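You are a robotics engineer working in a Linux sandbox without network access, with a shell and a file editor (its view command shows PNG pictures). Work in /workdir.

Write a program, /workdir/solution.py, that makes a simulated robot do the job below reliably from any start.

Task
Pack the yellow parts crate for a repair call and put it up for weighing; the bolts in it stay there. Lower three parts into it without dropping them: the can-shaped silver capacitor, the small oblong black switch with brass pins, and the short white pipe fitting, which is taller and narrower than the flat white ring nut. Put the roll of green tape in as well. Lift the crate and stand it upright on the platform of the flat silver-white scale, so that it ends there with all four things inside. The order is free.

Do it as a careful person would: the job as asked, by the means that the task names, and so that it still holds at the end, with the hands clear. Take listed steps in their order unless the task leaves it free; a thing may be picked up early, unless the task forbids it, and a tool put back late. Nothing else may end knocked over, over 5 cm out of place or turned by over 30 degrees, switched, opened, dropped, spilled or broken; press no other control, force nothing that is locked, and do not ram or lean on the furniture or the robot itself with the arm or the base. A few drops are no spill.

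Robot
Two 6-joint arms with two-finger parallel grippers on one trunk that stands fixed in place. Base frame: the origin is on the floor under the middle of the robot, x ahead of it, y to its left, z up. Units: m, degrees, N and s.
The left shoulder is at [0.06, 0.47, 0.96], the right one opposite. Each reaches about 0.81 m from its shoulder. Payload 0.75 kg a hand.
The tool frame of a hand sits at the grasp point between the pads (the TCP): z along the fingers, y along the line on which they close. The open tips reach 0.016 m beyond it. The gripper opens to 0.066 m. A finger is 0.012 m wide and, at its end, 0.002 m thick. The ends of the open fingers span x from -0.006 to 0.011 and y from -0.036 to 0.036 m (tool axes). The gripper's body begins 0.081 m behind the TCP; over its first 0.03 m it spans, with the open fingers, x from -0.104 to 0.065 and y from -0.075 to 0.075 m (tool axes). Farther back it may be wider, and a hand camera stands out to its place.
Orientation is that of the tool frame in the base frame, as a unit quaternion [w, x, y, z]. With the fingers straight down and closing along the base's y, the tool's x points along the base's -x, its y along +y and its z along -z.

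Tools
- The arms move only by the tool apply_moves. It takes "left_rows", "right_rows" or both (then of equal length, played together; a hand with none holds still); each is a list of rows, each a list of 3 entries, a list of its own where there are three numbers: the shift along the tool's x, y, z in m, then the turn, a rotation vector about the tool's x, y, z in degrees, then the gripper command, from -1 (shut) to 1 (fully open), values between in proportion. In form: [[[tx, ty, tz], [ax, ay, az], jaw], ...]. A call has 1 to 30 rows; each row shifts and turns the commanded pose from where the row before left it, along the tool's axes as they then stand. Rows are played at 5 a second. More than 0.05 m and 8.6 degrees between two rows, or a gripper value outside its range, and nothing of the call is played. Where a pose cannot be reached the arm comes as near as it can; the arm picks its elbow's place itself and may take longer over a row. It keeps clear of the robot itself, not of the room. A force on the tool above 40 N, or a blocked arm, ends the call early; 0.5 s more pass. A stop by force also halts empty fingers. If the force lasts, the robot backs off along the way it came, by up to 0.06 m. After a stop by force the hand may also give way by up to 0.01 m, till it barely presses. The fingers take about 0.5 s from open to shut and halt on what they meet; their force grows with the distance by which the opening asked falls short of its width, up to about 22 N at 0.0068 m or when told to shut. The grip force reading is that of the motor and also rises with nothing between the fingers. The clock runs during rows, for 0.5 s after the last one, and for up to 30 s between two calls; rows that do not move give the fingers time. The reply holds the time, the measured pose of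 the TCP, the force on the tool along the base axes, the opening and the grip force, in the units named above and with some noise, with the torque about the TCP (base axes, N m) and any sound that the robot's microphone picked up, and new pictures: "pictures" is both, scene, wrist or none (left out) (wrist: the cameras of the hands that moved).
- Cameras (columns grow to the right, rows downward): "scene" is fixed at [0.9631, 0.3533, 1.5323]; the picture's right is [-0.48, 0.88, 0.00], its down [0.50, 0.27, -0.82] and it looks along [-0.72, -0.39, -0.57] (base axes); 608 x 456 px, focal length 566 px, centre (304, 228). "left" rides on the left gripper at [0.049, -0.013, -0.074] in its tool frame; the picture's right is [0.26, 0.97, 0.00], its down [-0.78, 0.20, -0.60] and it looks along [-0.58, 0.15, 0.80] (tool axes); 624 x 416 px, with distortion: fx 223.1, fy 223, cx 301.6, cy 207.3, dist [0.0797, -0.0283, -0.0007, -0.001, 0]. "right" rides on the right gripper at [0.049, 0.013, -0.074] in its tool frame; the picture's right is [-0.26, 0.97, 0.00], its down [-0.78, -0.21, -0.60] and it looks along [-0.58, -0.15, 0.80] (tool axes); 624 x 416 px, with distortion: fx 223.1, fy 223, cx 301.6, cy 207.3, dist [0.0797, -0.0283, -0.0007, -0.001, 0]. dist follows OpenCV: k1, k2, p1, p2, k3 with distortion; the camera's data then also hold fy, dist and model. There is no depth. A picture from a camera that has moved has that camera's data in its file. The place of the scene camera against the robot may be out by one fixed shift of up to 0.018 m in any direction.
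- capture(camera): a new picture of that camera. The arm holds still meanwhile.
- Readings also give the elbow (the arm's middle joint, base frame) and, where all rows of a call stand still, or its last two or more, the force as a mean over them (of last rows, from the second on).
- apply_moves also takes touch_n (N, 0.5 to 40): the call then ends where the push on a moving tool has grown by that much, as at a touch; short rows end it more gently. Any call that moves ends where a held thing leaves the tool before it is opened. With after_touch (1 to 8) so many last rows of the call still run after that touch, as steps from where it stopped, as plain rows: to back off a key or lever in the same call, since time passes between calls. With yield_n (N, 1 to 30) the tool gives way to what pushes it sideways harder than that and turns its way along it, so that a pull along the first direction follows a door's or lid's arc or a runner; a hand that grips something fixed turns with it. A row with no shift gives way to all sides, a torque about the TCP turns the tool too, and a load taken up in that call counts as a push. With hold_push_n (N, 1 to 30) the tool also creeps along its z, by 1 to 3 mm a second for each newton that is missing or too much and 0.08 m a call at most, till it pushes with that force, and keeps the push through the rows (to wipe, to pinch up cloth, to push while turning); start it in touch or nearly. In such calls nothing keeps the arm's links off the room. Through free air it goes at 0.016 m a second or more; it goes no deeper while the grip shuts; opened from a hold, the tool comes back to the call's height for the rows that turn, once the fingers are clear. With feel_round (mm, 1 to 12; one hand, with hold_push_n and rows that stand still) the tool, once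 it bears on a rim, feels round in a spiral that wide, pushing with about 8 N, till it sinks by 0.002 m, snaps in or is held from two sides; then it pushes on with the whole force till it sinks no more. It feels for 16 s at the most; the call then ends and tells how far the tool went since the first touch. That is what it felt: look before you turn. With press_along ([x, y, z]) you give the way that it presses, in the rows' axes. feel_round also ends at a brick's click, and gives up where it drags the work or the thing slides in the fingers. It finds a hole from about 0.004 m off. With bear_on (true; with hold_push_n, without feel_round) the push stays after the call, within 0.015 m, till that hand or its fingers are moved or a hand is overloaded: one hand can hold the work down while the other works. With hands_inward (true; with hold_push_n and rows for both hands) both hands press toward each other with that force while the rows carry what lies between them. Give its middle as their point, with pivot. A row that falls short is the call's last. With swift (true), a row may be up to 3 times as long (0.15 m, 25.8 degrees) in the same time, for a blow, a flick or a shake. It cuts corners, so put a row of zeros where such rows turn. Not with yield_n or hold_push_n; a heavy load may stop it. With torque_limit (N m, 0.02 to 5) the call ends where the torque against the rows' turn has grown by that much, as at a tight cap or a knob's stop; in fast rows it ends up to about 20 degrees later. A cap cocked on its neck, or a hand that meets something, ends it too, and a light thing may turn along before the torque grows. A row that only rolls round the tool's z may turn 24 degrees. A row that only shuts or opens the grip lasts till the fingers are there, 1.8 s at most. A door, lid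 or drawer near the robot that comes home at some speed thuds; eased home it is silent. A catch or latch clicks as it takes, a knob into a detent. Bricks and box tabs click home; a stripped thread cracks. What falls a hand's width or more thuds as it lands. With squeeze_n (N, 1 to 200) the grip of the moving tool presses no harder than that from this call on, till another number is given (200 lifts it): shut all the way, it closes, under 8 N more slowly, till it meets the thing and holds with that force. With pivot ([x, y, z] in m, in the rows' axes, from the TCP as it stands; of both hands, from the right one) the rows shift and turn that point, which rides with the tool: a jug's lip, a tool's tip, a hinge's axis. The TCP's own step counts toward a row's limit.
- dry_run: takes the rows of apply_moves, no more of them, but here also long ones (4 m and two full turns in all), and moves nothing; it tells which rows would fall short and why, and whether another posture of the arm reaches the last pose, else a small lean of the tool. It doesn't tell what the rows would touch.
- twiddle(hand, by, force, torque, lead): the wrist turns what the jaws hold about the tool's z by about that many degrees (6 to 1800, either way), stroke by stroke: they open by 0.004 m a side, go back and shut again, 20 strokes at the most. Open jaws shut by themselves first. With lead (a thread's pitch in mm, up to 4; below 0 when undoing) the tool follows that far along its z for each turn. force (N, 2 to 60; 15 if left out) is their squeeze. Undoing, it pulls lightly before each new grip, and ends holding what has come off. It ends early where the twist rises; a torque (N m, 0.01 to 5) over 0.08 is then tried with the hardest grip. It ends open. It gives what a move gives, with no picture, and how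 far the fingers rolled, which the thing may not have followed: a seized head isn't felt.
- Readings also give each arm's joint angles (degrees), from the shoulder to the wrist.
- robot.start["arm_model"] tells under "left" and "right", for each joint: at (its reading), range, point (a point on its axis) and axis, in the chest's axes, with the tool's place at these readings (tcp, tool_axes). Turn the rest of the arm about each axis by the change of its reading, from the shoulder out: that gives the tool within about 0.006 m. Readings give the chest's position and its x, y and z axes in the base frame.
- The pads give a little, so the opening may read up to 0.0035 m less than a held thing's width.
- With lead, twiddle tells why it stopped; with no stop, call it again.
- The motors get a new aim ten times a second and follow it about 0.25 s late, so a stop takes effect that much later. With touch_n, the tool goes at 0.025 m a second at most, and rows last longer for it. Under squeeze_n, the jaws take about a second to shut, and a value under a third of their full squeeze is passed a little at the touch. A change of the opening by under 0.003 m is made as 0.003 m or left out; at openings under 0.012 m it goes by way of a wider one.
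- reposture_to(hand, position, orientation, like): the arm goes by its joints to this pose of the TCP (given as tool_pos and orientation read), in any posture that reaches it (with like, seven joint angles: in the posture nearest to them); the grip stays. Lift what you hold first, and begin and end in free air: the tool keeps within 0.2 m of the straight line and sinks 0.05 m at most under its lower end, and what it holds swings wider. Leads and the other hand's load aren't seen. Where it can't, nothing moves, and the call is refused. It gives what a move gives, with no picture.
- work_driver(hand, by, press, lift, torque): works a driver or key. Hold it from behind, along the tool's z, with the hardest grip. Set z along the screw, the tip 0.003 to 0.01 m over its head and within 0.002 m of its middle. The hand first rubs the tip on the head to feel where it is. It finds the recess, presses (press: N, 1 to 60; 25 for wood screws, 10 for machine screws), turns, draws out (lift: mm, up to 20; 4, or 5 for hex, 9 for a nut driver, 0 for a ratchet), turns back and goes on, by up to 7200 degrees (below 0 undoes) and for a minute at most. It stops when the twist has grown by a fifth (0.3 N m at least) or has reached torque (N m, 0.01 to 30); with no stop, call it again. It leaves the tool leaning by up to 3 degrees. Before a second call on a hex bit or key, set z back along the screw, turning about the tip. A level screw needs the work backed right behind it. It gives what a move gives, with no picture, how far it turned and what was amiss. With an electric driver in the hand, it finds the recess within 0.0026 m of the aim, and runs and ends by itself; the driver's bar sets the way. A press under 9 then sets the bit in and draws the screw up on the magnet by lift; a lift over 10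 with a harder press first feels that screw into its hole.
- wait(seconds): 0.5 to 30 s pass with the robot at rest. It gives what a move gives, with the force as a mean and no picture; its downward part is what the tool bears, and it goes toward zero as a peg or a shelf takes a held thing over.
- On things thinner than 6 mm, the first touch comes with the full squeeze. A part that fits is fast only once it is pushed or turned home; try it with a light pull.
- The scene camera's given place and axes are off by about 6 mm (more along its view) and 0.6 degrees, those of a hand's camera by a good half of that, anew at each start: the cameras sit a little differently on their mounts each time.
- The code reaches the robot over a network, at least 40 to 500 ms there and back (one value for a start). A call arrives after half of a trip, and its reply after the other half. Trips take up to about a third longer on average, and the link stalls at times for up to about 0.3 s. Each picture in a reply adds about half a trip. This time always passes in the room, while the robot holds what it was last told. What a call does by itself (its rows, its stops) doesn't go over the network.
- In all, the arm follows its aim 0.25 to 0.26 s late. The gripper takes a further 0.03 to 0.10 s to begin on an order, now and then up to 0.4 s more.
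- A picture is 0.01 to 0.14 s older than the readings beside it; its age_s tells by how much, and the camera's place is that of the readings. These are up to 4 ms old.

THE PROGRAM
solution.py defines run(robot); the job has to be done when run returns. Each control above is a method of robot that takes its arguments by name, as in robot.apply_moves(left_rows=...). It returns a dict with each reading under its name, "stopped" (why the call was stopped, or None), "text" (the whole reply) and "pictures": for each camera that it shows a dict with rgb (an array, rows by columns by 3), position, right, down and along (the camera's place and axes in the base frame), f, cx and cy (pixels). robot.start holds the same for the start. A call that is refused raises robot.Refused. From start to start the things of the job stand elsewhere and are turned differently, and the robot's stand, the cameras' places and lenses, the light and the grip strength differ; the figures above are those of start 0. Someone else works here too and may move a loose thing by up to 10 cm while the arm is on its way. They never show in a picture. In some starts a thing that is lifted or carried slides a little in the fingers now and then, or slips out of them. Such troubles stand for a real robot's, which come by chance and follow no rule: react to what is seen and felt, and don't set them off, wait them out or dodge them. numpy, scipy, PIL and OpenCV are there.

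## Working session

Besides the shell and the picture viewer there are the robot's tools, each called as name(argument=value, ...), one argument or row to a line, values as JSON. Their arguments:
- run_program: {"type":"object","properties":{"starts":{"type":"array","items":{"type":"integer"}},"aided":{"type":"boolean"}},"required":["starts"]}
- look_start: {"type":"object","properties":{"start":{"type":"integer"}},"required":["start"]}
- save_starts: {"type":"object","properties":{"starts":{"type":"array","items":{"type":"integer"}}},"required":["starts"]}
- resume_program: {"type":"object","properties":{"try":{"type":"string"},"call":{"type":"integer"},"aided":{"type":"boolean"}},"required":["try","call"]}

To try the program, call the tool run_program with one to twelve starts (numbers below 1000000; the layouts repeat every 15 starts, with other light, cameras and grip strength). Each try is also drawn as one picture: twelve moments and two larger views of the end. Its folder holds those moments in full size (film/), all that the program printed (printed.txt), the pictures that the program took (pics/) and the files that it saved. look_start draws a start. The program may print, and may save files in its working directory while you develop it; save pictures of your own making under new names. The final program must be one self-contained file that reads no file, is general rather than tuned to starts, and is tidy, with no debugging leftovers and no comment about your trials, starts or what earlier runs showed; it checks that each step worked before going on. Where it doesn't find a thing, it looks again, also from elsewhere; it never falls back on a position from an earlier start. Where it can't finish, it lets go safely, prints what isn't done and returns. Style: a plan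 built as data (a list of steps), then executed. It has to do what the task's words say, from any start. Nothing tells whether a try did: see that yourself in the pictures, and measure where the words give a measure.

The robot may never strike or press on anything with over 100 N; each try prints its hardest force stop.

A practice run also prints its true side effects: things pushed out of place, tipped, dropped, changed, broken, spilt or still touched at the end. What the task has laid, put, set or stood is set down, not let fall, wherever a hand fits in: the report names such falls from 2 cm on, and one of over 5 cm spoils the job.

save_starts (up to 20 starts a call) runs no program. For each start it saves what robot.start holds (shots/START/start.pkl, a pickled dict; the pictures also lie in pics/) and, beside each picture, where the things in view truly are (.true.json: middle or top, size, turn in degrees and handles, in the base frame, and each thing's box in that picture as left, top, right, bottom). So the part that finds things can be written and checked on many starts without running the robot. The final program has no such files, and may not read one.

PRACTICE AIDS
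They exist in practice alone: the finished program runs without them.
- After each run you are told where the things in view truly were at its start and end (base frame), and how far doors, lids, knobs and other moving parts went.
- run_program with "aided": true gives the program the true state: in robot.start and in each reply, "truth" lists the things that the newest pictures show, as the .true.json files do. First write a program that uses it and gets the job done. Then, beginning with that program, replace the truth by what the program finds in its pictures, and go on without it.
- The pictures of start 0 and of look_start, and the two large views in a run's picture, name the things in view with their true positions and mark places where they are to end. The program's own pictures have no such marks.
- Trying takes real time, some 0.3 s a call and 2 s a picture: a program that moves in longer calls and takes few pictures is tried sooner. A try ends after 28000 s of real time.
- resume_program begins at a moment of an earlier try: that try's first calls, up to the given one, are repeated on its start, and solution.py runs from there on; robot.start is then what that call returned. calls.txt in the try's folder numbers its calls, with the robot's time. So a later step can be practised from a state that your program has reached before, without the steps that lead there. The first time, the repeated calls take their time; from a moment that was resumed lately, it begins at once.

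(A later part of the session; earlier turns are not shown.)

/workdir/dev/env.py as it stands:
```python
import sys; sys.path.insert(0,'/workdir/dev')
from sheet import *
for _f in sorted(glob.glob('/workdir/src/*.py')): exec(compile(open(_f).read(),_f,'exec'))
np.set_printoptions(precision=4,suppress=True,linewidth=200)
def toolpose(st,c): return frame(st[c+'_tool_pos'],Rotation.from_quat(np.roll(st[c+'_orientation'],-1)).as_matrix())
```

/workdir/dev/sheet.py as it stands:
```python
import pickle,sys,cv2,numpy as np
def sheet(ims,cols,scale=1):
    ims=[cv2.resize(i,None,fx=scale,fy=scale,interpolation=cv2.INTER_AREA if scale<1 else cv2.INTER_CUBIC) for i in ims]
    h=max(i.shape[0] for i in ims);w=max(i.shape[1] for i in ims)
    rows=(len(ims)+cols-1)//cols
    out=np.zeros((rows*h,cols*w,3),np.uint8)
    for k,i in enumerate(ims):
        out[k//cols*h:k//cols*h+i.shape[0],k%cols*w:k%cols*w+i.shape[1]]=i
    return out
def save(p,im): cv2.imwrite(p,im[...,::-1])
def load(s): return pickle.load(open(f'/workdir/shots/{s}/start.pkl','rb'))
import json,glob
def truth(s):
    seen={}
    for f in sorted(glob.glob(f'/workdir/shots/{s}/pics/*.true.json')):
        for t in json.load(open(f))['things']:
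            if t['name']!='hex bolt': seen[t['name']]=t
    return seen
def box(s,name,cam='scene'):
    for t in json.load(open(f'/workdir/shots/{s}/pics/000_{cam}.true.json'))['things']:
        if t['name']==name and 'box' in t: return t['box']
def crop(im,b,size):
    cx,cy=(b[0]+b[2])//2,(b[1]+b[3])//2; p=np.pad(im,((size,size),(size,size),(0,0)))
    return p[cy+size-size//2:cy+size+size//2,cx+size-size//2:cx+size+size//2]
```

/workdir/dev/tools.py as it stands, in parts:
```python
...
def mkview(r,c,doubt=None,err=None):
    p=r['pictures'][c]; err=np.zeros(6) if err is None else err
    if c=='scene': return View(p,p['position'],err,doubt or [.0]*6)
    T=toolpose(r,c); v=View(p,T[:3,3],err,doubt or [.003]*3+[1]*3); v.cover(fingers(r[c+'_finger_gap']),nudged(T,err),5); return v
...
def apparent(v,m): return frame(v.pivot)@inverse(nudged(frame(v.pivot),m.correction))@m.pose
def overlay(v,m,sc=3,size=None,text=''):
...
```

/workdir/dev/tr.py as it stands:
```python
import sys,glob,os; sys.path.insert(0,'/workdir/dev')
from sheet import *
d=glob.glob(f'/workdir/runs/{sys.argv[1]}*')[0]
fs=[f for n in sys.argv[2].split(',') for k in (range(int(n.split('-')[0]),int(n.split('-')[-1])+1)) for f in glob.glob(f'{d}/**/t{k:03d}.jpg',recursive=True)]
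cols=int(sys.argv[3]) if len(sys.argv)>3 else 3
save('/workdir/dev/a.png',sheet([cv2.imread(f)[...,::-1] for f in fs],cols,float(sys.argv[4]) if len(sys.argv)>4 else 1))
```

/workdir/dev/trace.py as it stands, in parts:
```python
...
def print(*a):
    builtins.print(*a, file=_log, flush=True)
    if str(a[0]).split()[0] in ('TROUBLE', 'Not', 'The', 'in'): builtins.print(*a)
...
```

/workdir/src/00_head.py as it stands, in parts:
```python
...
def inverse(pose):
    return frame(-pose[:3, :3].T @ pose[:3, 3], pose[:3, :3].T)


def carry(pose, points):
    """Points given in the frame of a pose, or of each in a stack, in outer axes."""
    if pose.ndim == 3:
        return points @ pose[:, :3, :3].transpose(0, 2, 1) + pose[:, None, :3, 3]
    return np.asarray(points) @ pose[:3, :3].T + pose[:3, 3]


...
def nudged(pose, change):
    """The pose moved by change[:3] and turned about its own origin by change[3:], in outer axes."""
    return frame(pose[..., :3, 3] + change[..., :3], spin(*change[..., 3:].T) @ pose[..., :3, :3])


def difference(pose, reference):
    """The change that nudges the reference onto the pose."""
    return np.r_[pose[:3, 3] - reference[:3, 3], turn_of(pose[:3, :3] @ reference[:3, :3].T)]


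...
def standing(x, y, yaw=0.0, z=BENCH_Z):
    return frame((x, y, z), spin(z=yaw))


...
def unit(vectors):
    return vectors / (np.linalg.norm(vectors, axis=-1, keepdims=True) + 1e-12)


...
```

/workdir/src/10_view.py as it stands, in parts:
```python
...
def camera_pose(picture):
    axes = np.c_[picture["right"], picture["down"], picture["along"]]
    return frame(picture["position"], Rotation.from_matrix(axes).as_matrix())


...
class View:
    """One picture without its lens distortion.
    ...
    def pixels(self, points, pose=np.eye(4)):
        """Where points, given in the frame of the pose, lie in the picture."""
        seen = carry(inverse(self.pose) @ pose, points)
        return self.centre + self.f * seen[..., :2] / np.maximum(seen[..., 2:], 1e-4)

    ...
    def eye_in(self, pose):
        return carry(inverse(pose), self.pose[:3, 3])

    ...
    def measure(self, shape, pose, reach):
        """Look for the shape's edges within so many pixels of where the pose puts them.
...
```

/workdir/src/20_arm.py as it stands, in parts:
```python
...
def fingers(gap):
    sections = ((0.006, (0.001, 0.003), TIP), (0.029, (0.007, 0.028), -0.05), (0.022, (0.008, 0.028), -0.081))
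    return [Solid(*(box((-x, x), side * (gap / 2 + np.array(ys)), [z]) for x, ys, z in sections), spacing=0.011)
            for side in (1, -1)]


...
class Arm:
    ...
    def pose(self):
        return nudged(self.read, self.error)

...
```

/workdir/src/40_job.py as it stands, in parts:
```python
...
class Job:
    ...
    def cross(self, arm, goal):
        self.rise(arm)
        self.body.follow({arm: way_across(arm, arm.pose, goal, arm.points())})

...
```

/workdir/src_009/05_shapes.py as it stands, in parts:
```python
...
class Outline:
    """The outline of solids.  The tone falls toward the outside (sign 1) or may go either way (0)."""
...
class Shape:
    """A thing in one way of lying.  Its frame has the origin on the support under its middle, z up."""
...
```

View /workdir/dev/a.png

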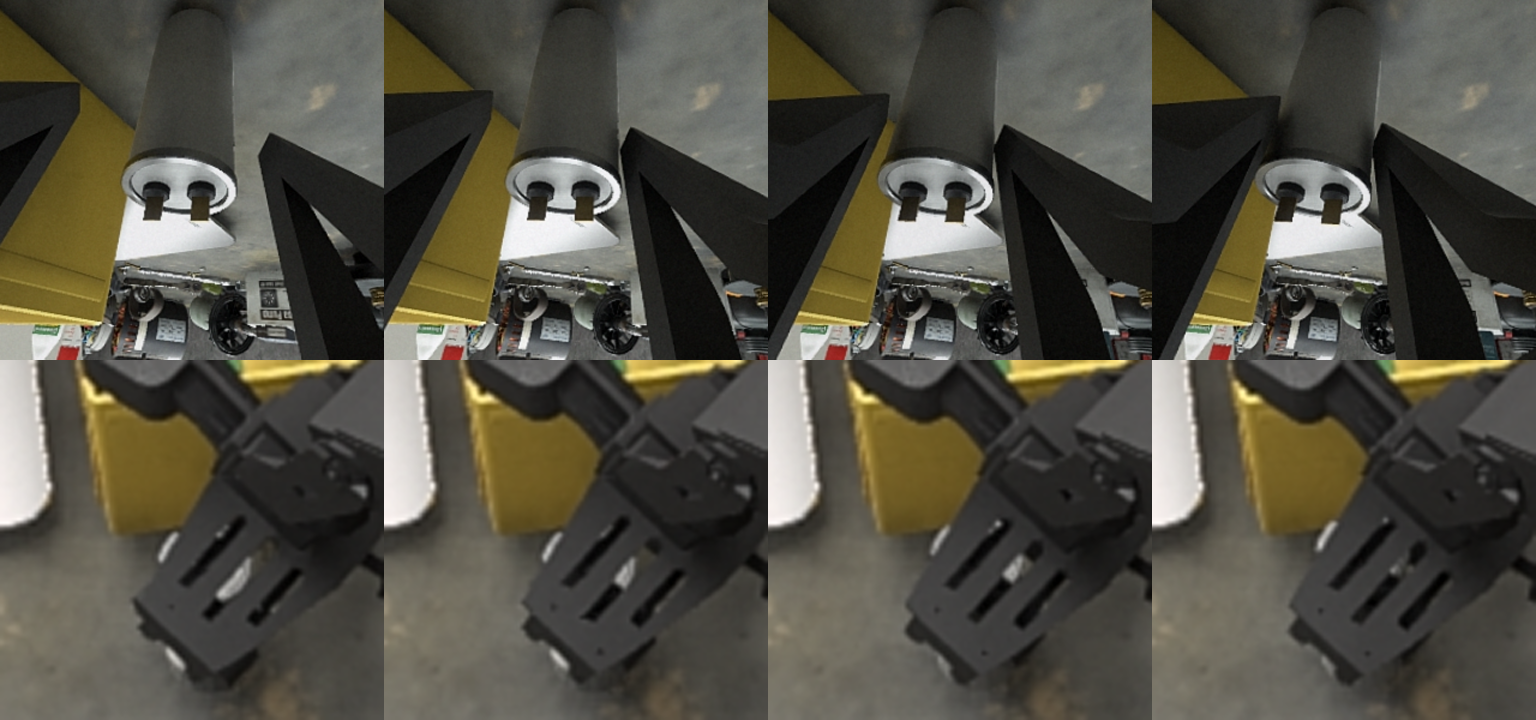

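```bash
cd /workdir/dev && cat >> tools.py <<'E'
def dump(run,n):
    d=pickle.load(open(glob.glob(f'/workdir/runs/{run}*/v{n:03d}.pkl')[0],'rb')); im=cv2.imdecode(d['png'],-1)
    p=dict(rgb=im[...,:3],position=d['pose'][:3,3],right=d['pose'][:3,0],down=d['pose'][:3,1],along=d['pose'][:3,2],f=d['f'],cx=d['centre'][0]+.5,cy=d['centre'][1]+.5)
    v=View(p,d['pivot'],np.zeros(6),d['doubt']); v.clear=(im[...,3]>250).astype(np.float32); return v,d
E
python3 - <<'E'
from tools import *
L=pickle.load(open('../runs/011_start5/log.pkl','rb')); r=L[0]
T=toolpose(r,'left'); cap=SHAPES['capacitor'][0]
v=mkview(r,'left',[.001]*3+[4]*3)
m=v.fit(cap,standing(.402,.085,65),(.02,.02,.02,0,0,10),(30,)+WIDELY); P=apparent(v,m)
print(m.support,m.correction,m.pose[:3,3]); print('axis pt in tool',carry(inverse(T)@P,[0,0,.066]), (inverse(T)@P)[:3,2])
v2=mkview(r,'left'); v2.clear[:]=1; v2.doubt=FIXED
F=Shape((.03,.05,.1),0,[Outline(fingers(.066),DARK)]); f=v2.fit(F,T,(.006,.006,.006,.4,.4,.4),WIDELY[1:]); print('fingers',f.support,(inverse(T)@f.pose)[:3,3])
va,d=dump('010_start5',34); ma=va.fit(cap,d['found'],LEVEL); mount=inverse(T)@camera_pose(r['pictures']['left'])
Ta=va.pose@inverse(mount); print('aim, axis pt in tool',carry(inverse(Ta)@apparent(va,ma),[0,0,.066]),(inverse(Ta)@apparent(va,ma))[:3,2])
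va.doubt=np.array([.02]*3+[4]*3); ma=va.fit(cap,d['found'],LEVEL,WIDELY[2:]); print('free', ma.support,ma.correction,carry(inverse(Ta)@apparent(va,ma),[0,0,.066]),(inverse(Ta)@apparent(va,ma))[:3,2])
save('a.png',sheet([overlay(v,m,2),overlay(v2,f,2)],2,.6))
E
```

```text
0.6476190476190476 [ 0.     -0.     -0.      4.4752 -0.027   0.0698] [0.3917 0.0907 0.8647]
axis pt in tool [-0.0003  0.0006  0.0173] [-0.3133 -0.003  -0.9497]
fingers 0.6129032258064516 [ 0.0063 -0.004  -0.0103]
aim, axis pt in tool [0.0085 0.0044 0.0727] [-0.3376  0.0087 -0.9412]
free 0.8297872340425532 [ 0.0001 -0.      0.0059  0.537   0.3108 -0.2334] [0.0086 0.0045 0.0734] [-0.3332  0.0078 -0.9428]
```

```bash
cd /workdir/dev && python3 - <<'E'
from tools import *
ims=[]
for s,c in ((0,'left'),(5,'left'),(7,'right'),(12,'right'),(23,'left'),(31,'right')):
    v=mkview(load(s),c); im=(255*(v.rgb.clip(0,255)/255)**.6).astype(np.uint8); ims.append(im)
save('a.png',sheet(ims,2,1))
E
```

```text
(no output)
```

View /workdir/dev/a.png

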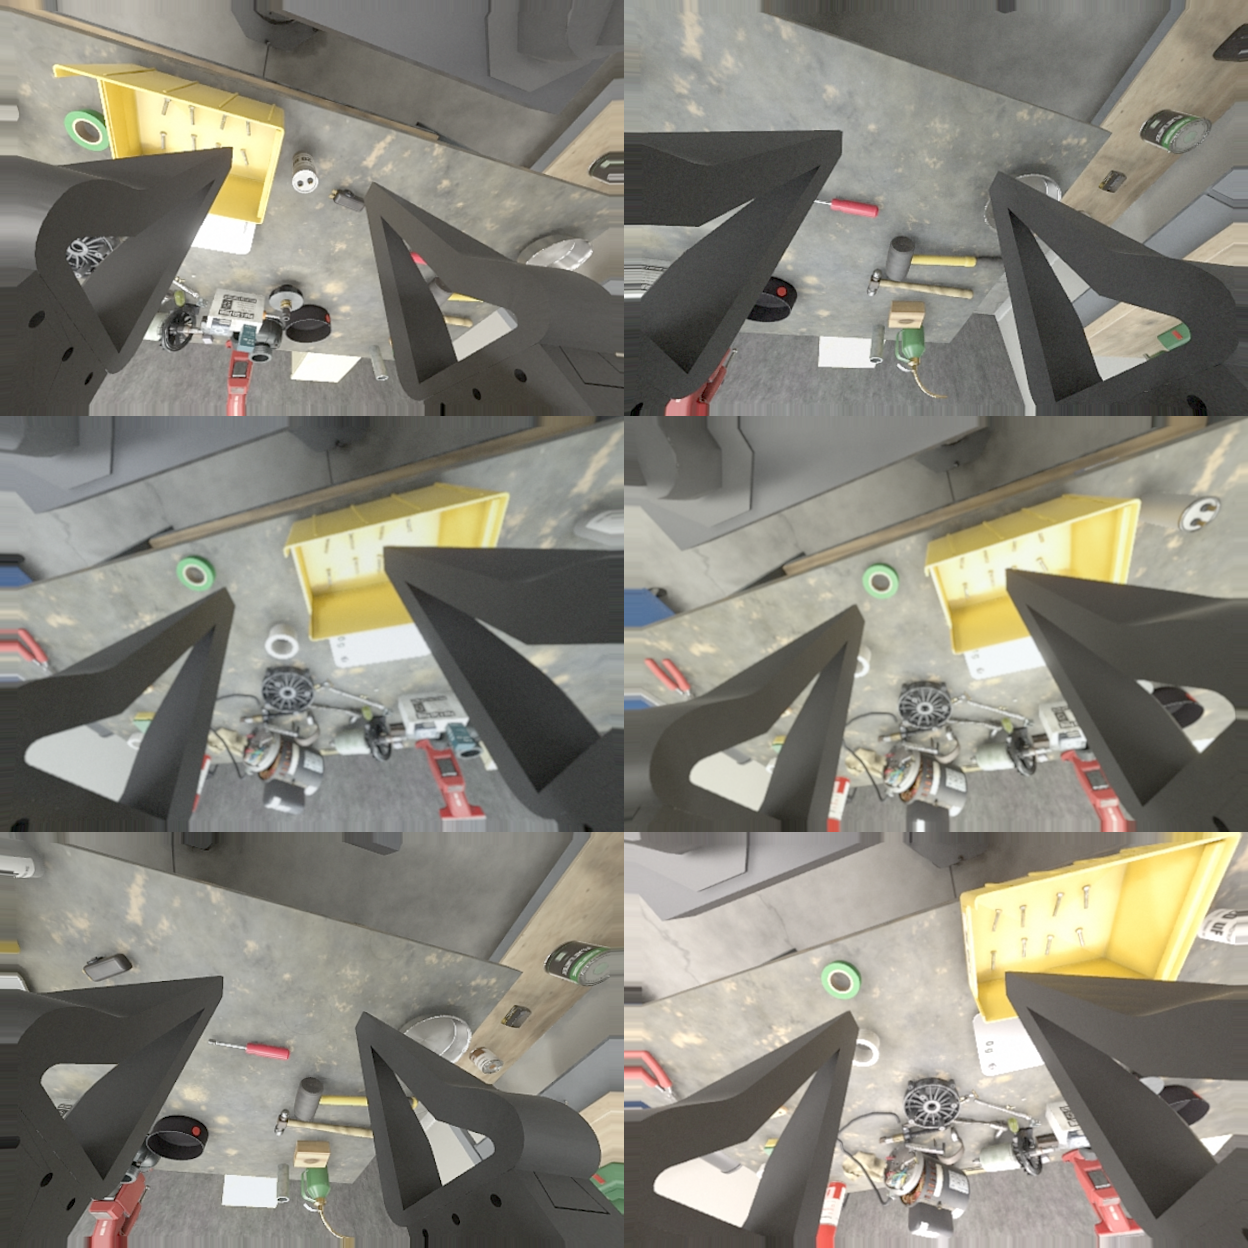

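```bash
cd /workdir/dev && export OPENBLAS_NUM_THREADS=1 && cat > t15.py <<'E'
from tools import *
from scipy.optimize import least_squares
ZB=-0.02
def corners(p,gap,side):
    xa,xb,y0,y1,xc,xd,y2,y3=p; g=gap/2
    return np.array([(xd,side*(g+y3),ZB),(xb,side*(g+y1),TIP),(xb,side*(g+y0),TIP),(xa,side*(g+y0),TIP),(xc,side*(g+y2),ZB)])
class Poly:
    tone=DARK; sign=1
    def __init__(s,c,side): s.c=c; s.side=side
    def seen_from(s,eye):
        P=[];O=[]
        for a,b in zip(s.c,s.c[1:]):
            n=int(np.linalg.norm(b-a)/.0012)
            for i in range(n): q=a+(b-a)*(i+.5)/n; P.append(q); O.append(unit(np.cross(b-a,q-eye))*s.side)
        return np.array(P),np.array(O)
def shape(p,gap): return Shape((.03,.05,.1),0,[Poly(corners(p,gap,sd),-sd) for sd in (1,-1)])
p=np.array([-.006,.006,.001,.003,-.0185,.0185,.0043,.0166])
V=[]
for s in range(60):
    st=load(s)
    for c in ('left','right'):
        pic=st['pictures'][c]; T=toolpose(st,c); v=View(pic,T[:3,3],np.zeros(6),FIXED); v.tones=v.tones; v.rgb=None if s>=8 else v.rgb; V.append((v,T,st[c+'_finger_gap']))
sh=shape(p,.066); v,T,g=V[0]; e=v.eye_in(T); pts,o,_,_=sh.seen_from(e); print('outward check',o[0],o[-1])
SP=np.array([.0035]*3+[.35]*3)
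for it in range(4):
    sh=shape(p,.066); data=[]; X=[]
    for v,T,g in V:
        m=v.fit(sh,T,SP,(30,)+WIDELY); pts,tg,nr,_,_=v.measure(sh,m.pose,3)
        L=inverse(T)@m.pose; X.append(difference(L,np.eye(4))); data.append((tg,m.support))
    X=np.array(X); sup=np.array([d[1] for d in data]); print(it,'support',np.quantile(sup,[0,.05,.25,.5]).round(2),'mean',(X.mean(0)*[1e3,1e3,1e3,1,1,1]).round(2),'sd',(X.std(0)*[1e3,1e3,1e3,1,1,1]).round(2))
    def res1(p,x,k):
        v,T,g=V[k]; tg=data[k][0]; P=T@nudged(np.eye(4),x*SP); D=[]
        for sd in (1,-1):
            u=v.pixels(corners(p,.066,sd),P)
            for a,b in zip(u,u[1:]):
                t=np.clip((tg-a)@(b-a)/((b-a)@(b-a)),0,1); d=tg-a-t[:,None]*(b-a); D.append(np.linalg.norm(d,axis=1)*np.sign((b-a)[0]*d[:,1]-(b-a)[1]*d[:,0]))
        D=np.array(D); r=D[np.abs(D).argmin(0),np.arange(len(tg))]
        return np.r_[np.tanh(r/1.5)*1.5/.7*.5,x]
    good=[k for k in range(len(V)) if sup[k]>.45]; xs={k:X[k]/SP for k in good}
    for gn in range(4):
        H=np.eye(8)*1e4; gvec=np.zeros(8); keep={}
        for k in good:
            r=res1(p,xs[k],k); A=np.array([(res1(p+1e-5*e,xs[k],k)-r)/1e-5 for e in np.eye(8)]).T; B=np.array([(res1(p,xs[k]+1e-3*e,k)-r)/1e-3 for e in np.eye(6)]).T
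            Bi=np.linalg.solve(B.T@B,B.T); A2=A-B@(Bi@A); r2=r-B@(Bi@r); H+=A2.T@A2; gvec+=A2.T@r2; keep[k]=(Bi,A,r)
        dp=-np.linalg.solve(H,gvec); p=p+dp
        for k,(Bi,A,r) in keep.items(): xs[k]=xs[k]-Bi@(r+A@dp)
    print((p*1000).round(2),len(good), np.sqrt(np.diag(np.linalg.inv(H))).round(5)*1000)
sh=shape(p,.066); ims=[]
for v,T,g in V[:12]:
    m=v.fit(sh,T,SP,(30,)+WIDELY); ims.append(overlay(v,m,1)[80:330])
save('a.png',sheet(ims,3,.8)); print((X[10]*1000).round(1))
E
python3 t15.py
```

```text
outward check [0.9232 0.1188 0.3654] [-0.3224  0.9463  0.0252]
0 support [0.57 0.59 0.61 0.63] mean [ 2.13 -0.47 -4.91 -0.01  0.19  0.  ] sd [2.93 2.07 3.38 0.11 0.06 0.1 ]
[  0.18   9.61  -0.16   5.02 -15.15  17.84   4.54  18.33] 120 [0.1  0.06 0.08 0.14 0.11 0.12 0.11 0.37]
1 support [0.91 0.93 0.96 0.97] mean [-1.4  -0.45 -2.29 -0.02  0.15  0.03] sd [2.88 2.07 3.7  0.15 0.13 0.15]
[ -0.45   9.23  -0.28   1.42 -13.25  15.86   3.24  19.33] 120 [0.06 0.05 0.02 0.14 0.   0.05 0.   0.13]
2 support [0.94 0.96 0.98 1.  ] mean [-0.31 -0.44 -1.   -0.02  0.02  0.03] sd [2.86 2.09 3.66 0.12 0.13 0.16]
[ -0.94   8.81  -0.15   1.33 -13.49  16.15   3.21  16.92] 120 [0.05 0.05 0.03 0.13 0.09 0.   0.05 0.  ]
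3 support [0.95 0.97 0.99 0.99] mean [ 0.01 -0.44 -0.66 -0.02 -0.01  0.03] sd [2.85 2.08 3.68 0.11 0.12 0.16]
[ -1.06   8.73   0.01   1.47 -13.48  16.14   3.3   16.88] 120 [0.37 0.35 0.12 0.18 0.4  0.37 0.14 0.4 ]
[  4.8  -4.4  -3.   73.9  38.3 139. ]
```

View /workdir/dev/a.png

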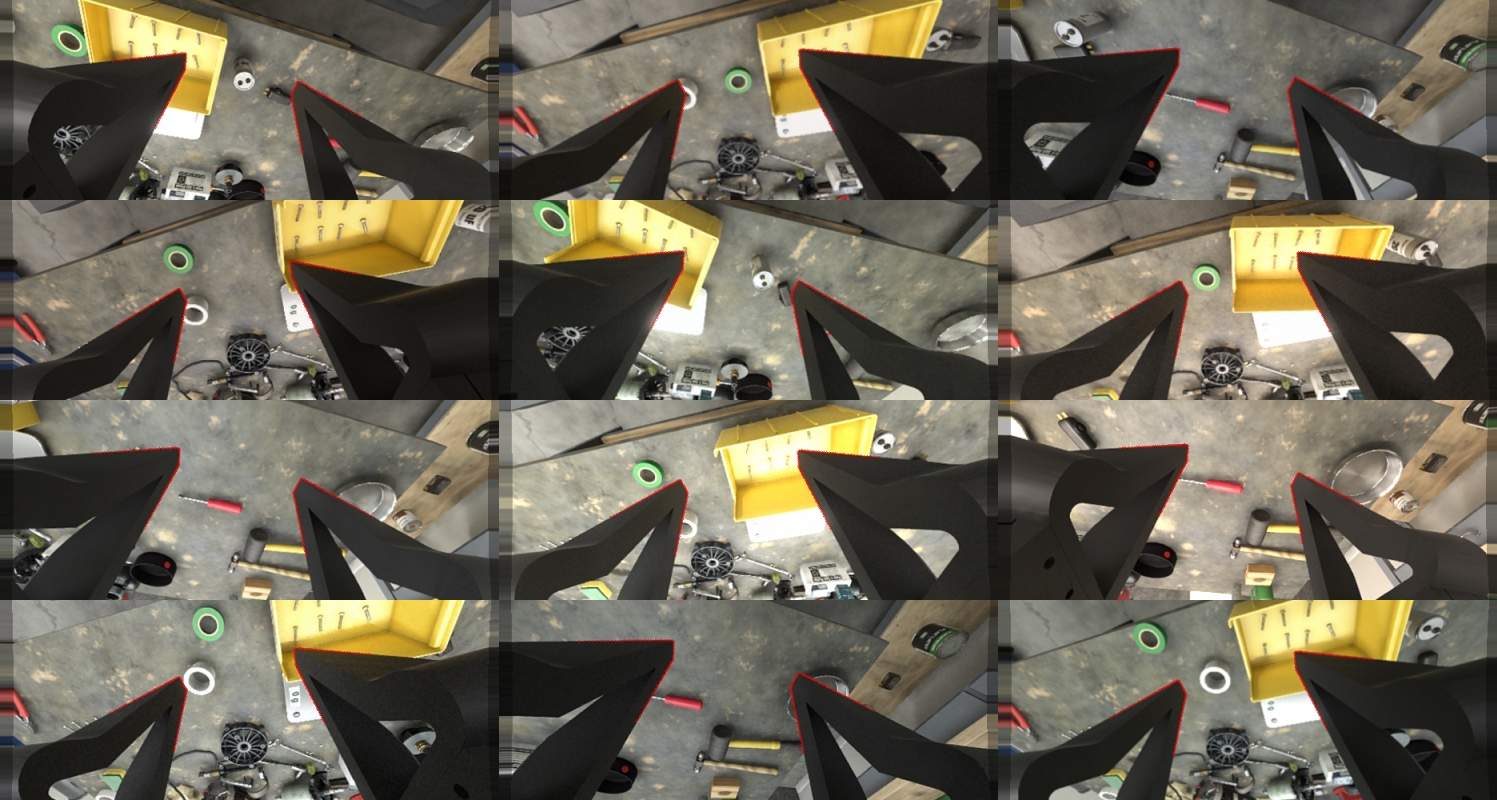

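```bash
cd /workdir && grep -v "^ *[0-9]* \(held\|aim\|large\)" runs/010_start2/log.txt | cut -c1-140 | sed -n 8,75p; python3 dev/tr.py 010_start2 43-48 3 .8
```

```text
  7 capacitor 0.48/1.00/1 [0.378 0.169 0.86 ] 28 d [] c [0. 0. 0. 0. 0. 0.] e [12.  -2.2 -0.8 -0.  -0.4  0.3]
  8 switch 0.84/1.00/1 [0.445 0.256 0.86 ] 36 d [] c [0. 0. 0. 0. 0. 0.] e [12.  -2.2 -0.8 -0.  -0.4  0.3]
STEP find the scale
STEP put the switch into the crate
 10 switch 0.85/1.00/1 [0.444 0.253 0.86 ] 38 d [ 0 -3  0  0  0  2] c [-0.1  0.1 -2.1  0.  -0.1 -0. ] e [-1.   0.4  2.  -0.5 -0.1 -0.3]
 11 capacitor none
grasp switch left 12.5
gap switch 0.0273 [ 0.7 -0.1 -0.3]
put 9.4 [18. -6. 17.]
 14 crate 0.96/0.35/1 [ 0.354 -0.058  0.86 ] -10 d [-2 -3  0  0  0  2] c [ 0.5  0.7 -0.7  0.6 -0.8 -0.1] e [-1.1  0.5  0.9 -0.4  0.  -0.3]
down [ 1.1 -0.4 -1.4]
 15 crate 0.87/0.45/1 [ 0.355 -0.054  0.86 ] -11 d [ 2  4  0  0  0 -1] c [-0.4 -1.   1.4  0.   0.1  0. ] e [-0.5  1.2  0.2  0.2 -0.8 -0.4]
 16 inside 0.76/1.00/1 [ 0.373 -0.065  0.869] 173 d [  0  -4  -4 -10   1   1] c [-0.   0.3  0.5  0.1  0.  -0. ] e [-1.   0.2  1.6  0.2 -0.7 
noted switch True [0.043 0.018 0.026] [ 0.019 -0.007  0.009]
STEP put the tape into the crate
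 17 tape 1.00/1.00/1 [ 0.37  -0.245  0.86 ] 3 d [-4 -2  0  0  0  1] c [ 0.  -0.  -2.6  0.1  0.4 -0. ] e [-0.4  0.   1.7  2.3  1.9  1.3]
 18 fitting none
grasp tape right 10.0
gap tape 0.0136 [ 0.7 -0.2 -1.5]
put 8.0 [ 32. -75.  14.]
 21 crate 0.98/0.17/1 [ 0.355 -0.056  0.86 ] -12 d [ 0 -2  0  0  0 -1] c [ 0.1  0.5 -0.2  0.2  0.6  0. ] e [-0.4  0.   0.8  2.3  2.2  1.3]
down [ 0.   0.2 -1.8]
 22 crate 0.99/0.22/1 [ 0.352 -0.056  0.86 ] -11 d [-3  1  0  0  0  0] c [ 0.6 -0.1 -0.3  0.5  0.3 -0.1] e [-0.3  0.5  0.6  2.5  2.8  1.4]
 23 inside 1.00/1.00/1 [ 0.364 -0.136  0.869] -52 d [-1  0 -3  0 -4  0] c [ 0.1 -0.   0.4 -0.   0.  -0. ] e [0.3 0.3 0.2 2.9 3.1 1.3]
noted tape True [0.031 0.031 0.019] [ 0.027 -0.077  0.009]
STEP put the capacitor into the crate
 24 capacitor 0.77/1.00/1 [0.379 0.166 0.86 ] 34 d [ 1 -3  0  0  0  6] c [ 0.   0.1 -5.4 -0.8  0.7  0. ] e [-1.   0.2  1.6  0.2 -0.7 -0.4]
grasp capacitor left 6.8
gap capacitor 0.0377 [ 2.3 -1.3 -0.3]
put 6.2 [-3. 40.  4.]
 27 crate 0.98/0.23/1 [ 0.355 -0.056  0.86 ] -10 d [2 0 0 0 0 1] c [-0.5  0.   1.8  0.8 -0.6 -0.1] e [-1.   0.2 -1.2  0.3  0.8 -0.4]
down [ 3.  -1.5 10.5]
 28 crate 0.89/0.50/1 [ 0.356 -0.054  0.86 ] -11 d [ 1  1  0  0  0 -1] c [-0.3 -0.3  1.3 -0.5 -1.   0. ] e [-1.5  0.2  0.7  1.1  0.2 -0.5]
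 29 inside 0.74/1.00/1 [ 0.363 -0.015  0.872] 20 d [-1  2  5  0  0  0] c [ 0.1 -0.2 -0.7 -0.  -0.   0. ] e [-1.8 -0.1  2.   0.6 -0.8 -0.5]
noted capacitor True [0.02  0.02  0.099] [-0.     0.04   0.012]
STEP put the fitting into the crate
 30 fitting 1.00/1.00/1 [ 0.416 -0.39   0.86 ] 3 d [-11  -2   0   0   0  -1] c [-0.  -0.  -0.7  0.  -0.1 -0. ] e [0.3 0.3 0.2 2.9 3.1 1.3]
grasp fitting right 11.7
gap fitting 0.0096 [-0.2 -2.2 -0.6]
put 11.5 [  7. -70.  28.]
 33 crate 0.93/0.29/1 [ 0.356 -0.055  0.86 ] -12 d [ 0  0  0  0  0 -1] c [-0.1  0.   0.2 -0.2  0.4  0.1] e [ 0.3  0.3 -0.4  3.   2.1  1.3]
down [ 3.7 -0.3 -0.2]
 34 crate 0.76/0.22/1 [ 0.353 -0.052  0.86 ] -10 d [-3  2  0  0  0  2] c [ 0.7 -0.6  0.9  0.4 -0.4 -0.2] e [ 0.3  0.3 -0.2  2.8  2.6  1.4]
 35 inside 0.44/1.00/1 [ 0.33  -0.12   0.875] -6 d [-14   4   2   1  15   2] c [ 1.2 -0.4 -0.2 -0.1 -0.3 -0. ] e [ 1.  -0.3  0.7  3.3  2.1  
 36 crate 0.85/0.39/1 [ 0.353 -0.054  0.86 ] -11 d [ 0 -2  0  0  0 -1] c [ 0.1  0.4 -0.1 -0.4  0.2  0.1] e [-1.8 -0.1  2.   0.6 -0.8 -0.5]
 37 inside 0.99/1.00/1 [ 0.342 -0.125  0.883] -7 d [  0   1  10  -8 -20   2] c [ 0.  -0.1 -1.4  0.1  0.1 -0. ] e [-1.7  0.4  1.8  0.2 -0.6 -
noted fitting True [0.034 0.034 0.042] [ 0.003 -0.072  0.023]
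STEP stand the crate on the scale
 38 crate 0.93/1.00/1 [ 0.355 -0.054  0.859] -12 d [ 2 -1 -1  0  0 -1] c [0. 0. 0. 0. 0. 0.] e [12.  -2.2 -0.8 -0.  -0.4  0.3]
 39 scale 1.00/1.00/1 [ 0.553 -0.048  0.86 ] 0 d [0 0 0 0 0 0] c [0. 0. 0. 0. 0. 0.] e [12.  -2.2 -0.8 -0.  -0.4  0.3]
in place? [197.9  54.1  18.8   0.3   0.4  12.7]
pinch left 1.3 [-0.0728  0.0574  0.1082] 27
pinch right 0.0 [-0.0728 -0.0642  0.1071] 35
 40 crate 0.93/1.00/1 [ 0.355 -0.054  0.859] -12 d [0 0 0 0 0 0] c [0. 0. 0. 0. 0. 0.] e [12.  -2.2 -0.8 -0.  -0.4  0.3]
 41 crate 0.81/0.43/1 [ 0.355 -0.054  0.859] -12 d [0 0 0 0 0 0] c [ 2.8  1.1 -3.6 -0.  -1.2 -0.8] e [-1.7  0.4  1.8  0.2 -0.6 -0.4]
 42 crate 0.56/0.50/1 [ 0.355 -0.054  0.859] -12 d [0 0 0 0 0 0] c [ 3.2 -2.6 -0.1 -0.5 -0.9 -0.5] e [ 1.  -0.3  0.7  3.3  2.1  1.2]
 43 crate2 0.72/0.40/1 [ 0.335 -0.113  0.859] -11 d [-20 -58   0   0   0   1] c [-0.1 -0.4  2.  -0.6  0.4 -0. ] e [ 1.  -0.3  0.7  3.3  2.1 
TROUBLE stand the crate on the scale: stopped in row 8 (left hand): the force on the tool passed its limit at 40 N (the readings are from af
 44 crate 0.33/1.00/1 [ 0.341 -0.109  0.859] -12 d [ 6  4  0  1  2 -2] c [0. 0. 0. 0. 0. 0.] e [12.  -2.2 -0.8 -0.  -0.4  0.3]
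 45 crate2 0.93/1.00/1 [ 0.355 -0.055  0.859] -12 d [20 58  0  0  0 -1] c [0. 0. 0. 0. 0. 0.] e [12.  -2.2 -0.8 -0.  -0.4  0.3]
 46 scale 1.00/1.00/1 [ 0.553 -0.048  0.86 ] 0 d [0 0 0 0 0 0] c [0. 0. 0. 0. 0. 0.] e [12.  -2.2 -0.8 -0.  -0.4  0.3]
in place? [197.6  54.5  18.8   0.    0.   12.5]
pinch left 1.3 [-0.0728  0.0574  0.1082] 28
pinch right 0.0 [-0.0728 -0.0642  0.1071] 35
 47 crate 0.93/1.00/1 [ 0.355 -0.055  0.859] -12 d [0 0 0 0 0 0] c [0. 0. 0. 0. 0. 0.] e [12.  -2.2 -0.8 -0.  -0.4  0.3]
 48 crate 0.74/0.40/1 [ 0.355 -0.055  0.859] -12 d [0 0 0 0 0 0] c [-1.4 -1.4 -0.7 -0.1 -0.3  0. ] e [ 1.1  1.5 -1.7  0.2 -1.7 -1.2]
 49 crate 0.40/0.51/1 [ 0.355 -0.055  0.859] -12 d [0 0 0 0 0 0] c [ 3.1 -6.2 -0.3 -0.2 -0.9  0.7] e [ 0.9 -0.7  2.7  2.6  2.5  1.2]
 50 crate2 0.76/0.44/1 [ 0.349 -0.05   0.859] -11 d [-6  5  0  0  0  1] c [ 0.1  0.9 -0.5 -0.4 -0.5  0. ] e [ 0.9 -0.7  2.7  2.6  2.5  1.2]
```

View /workdir/runs/010_start2/film.png

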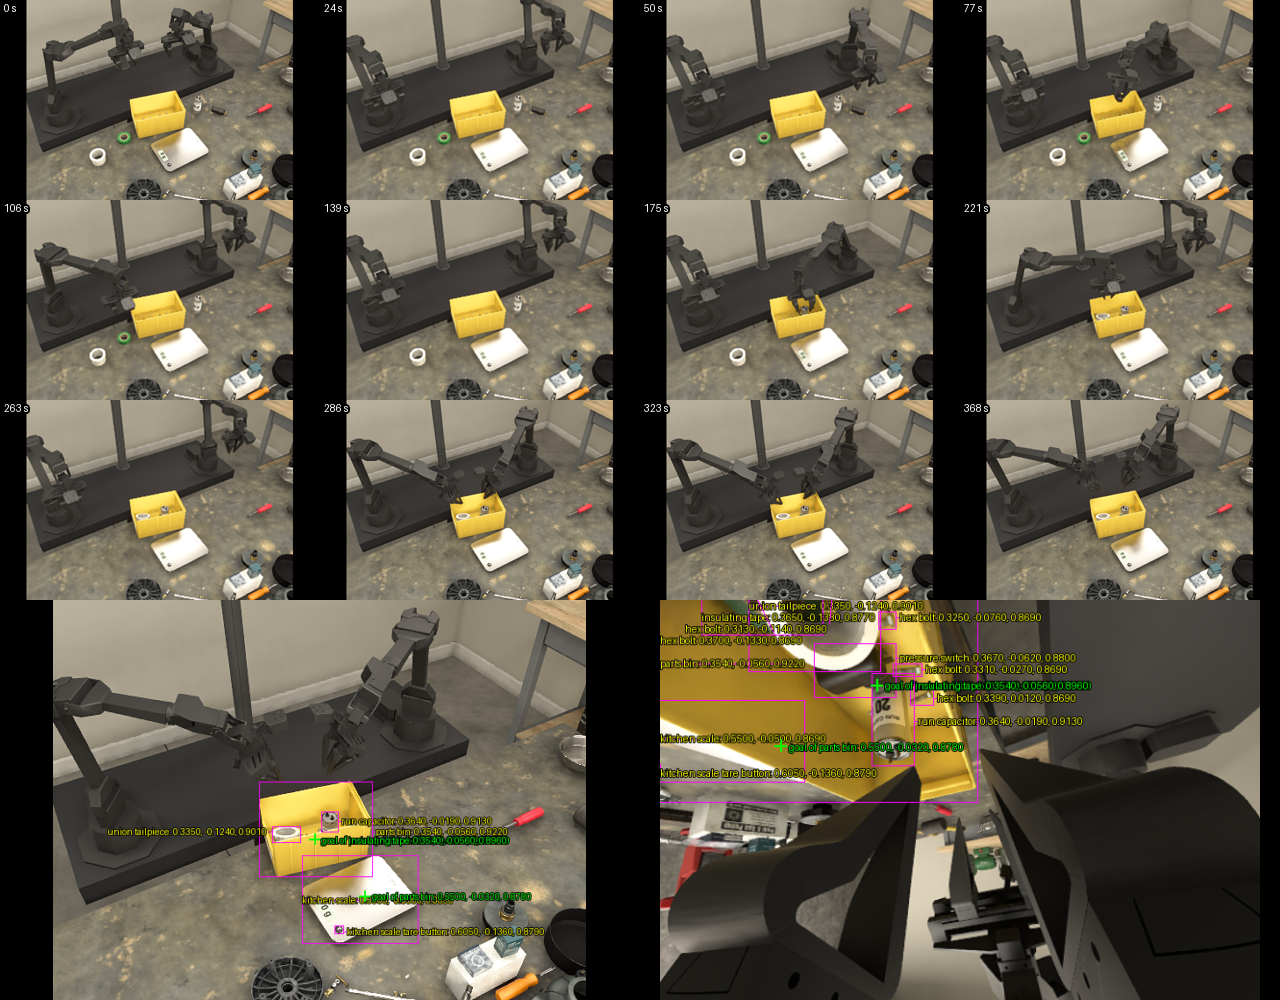

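```bash
cd /workdir && python3 dev/tr.py 010_start2 41,42,49,34 2 1
```

```text
(no output)
```

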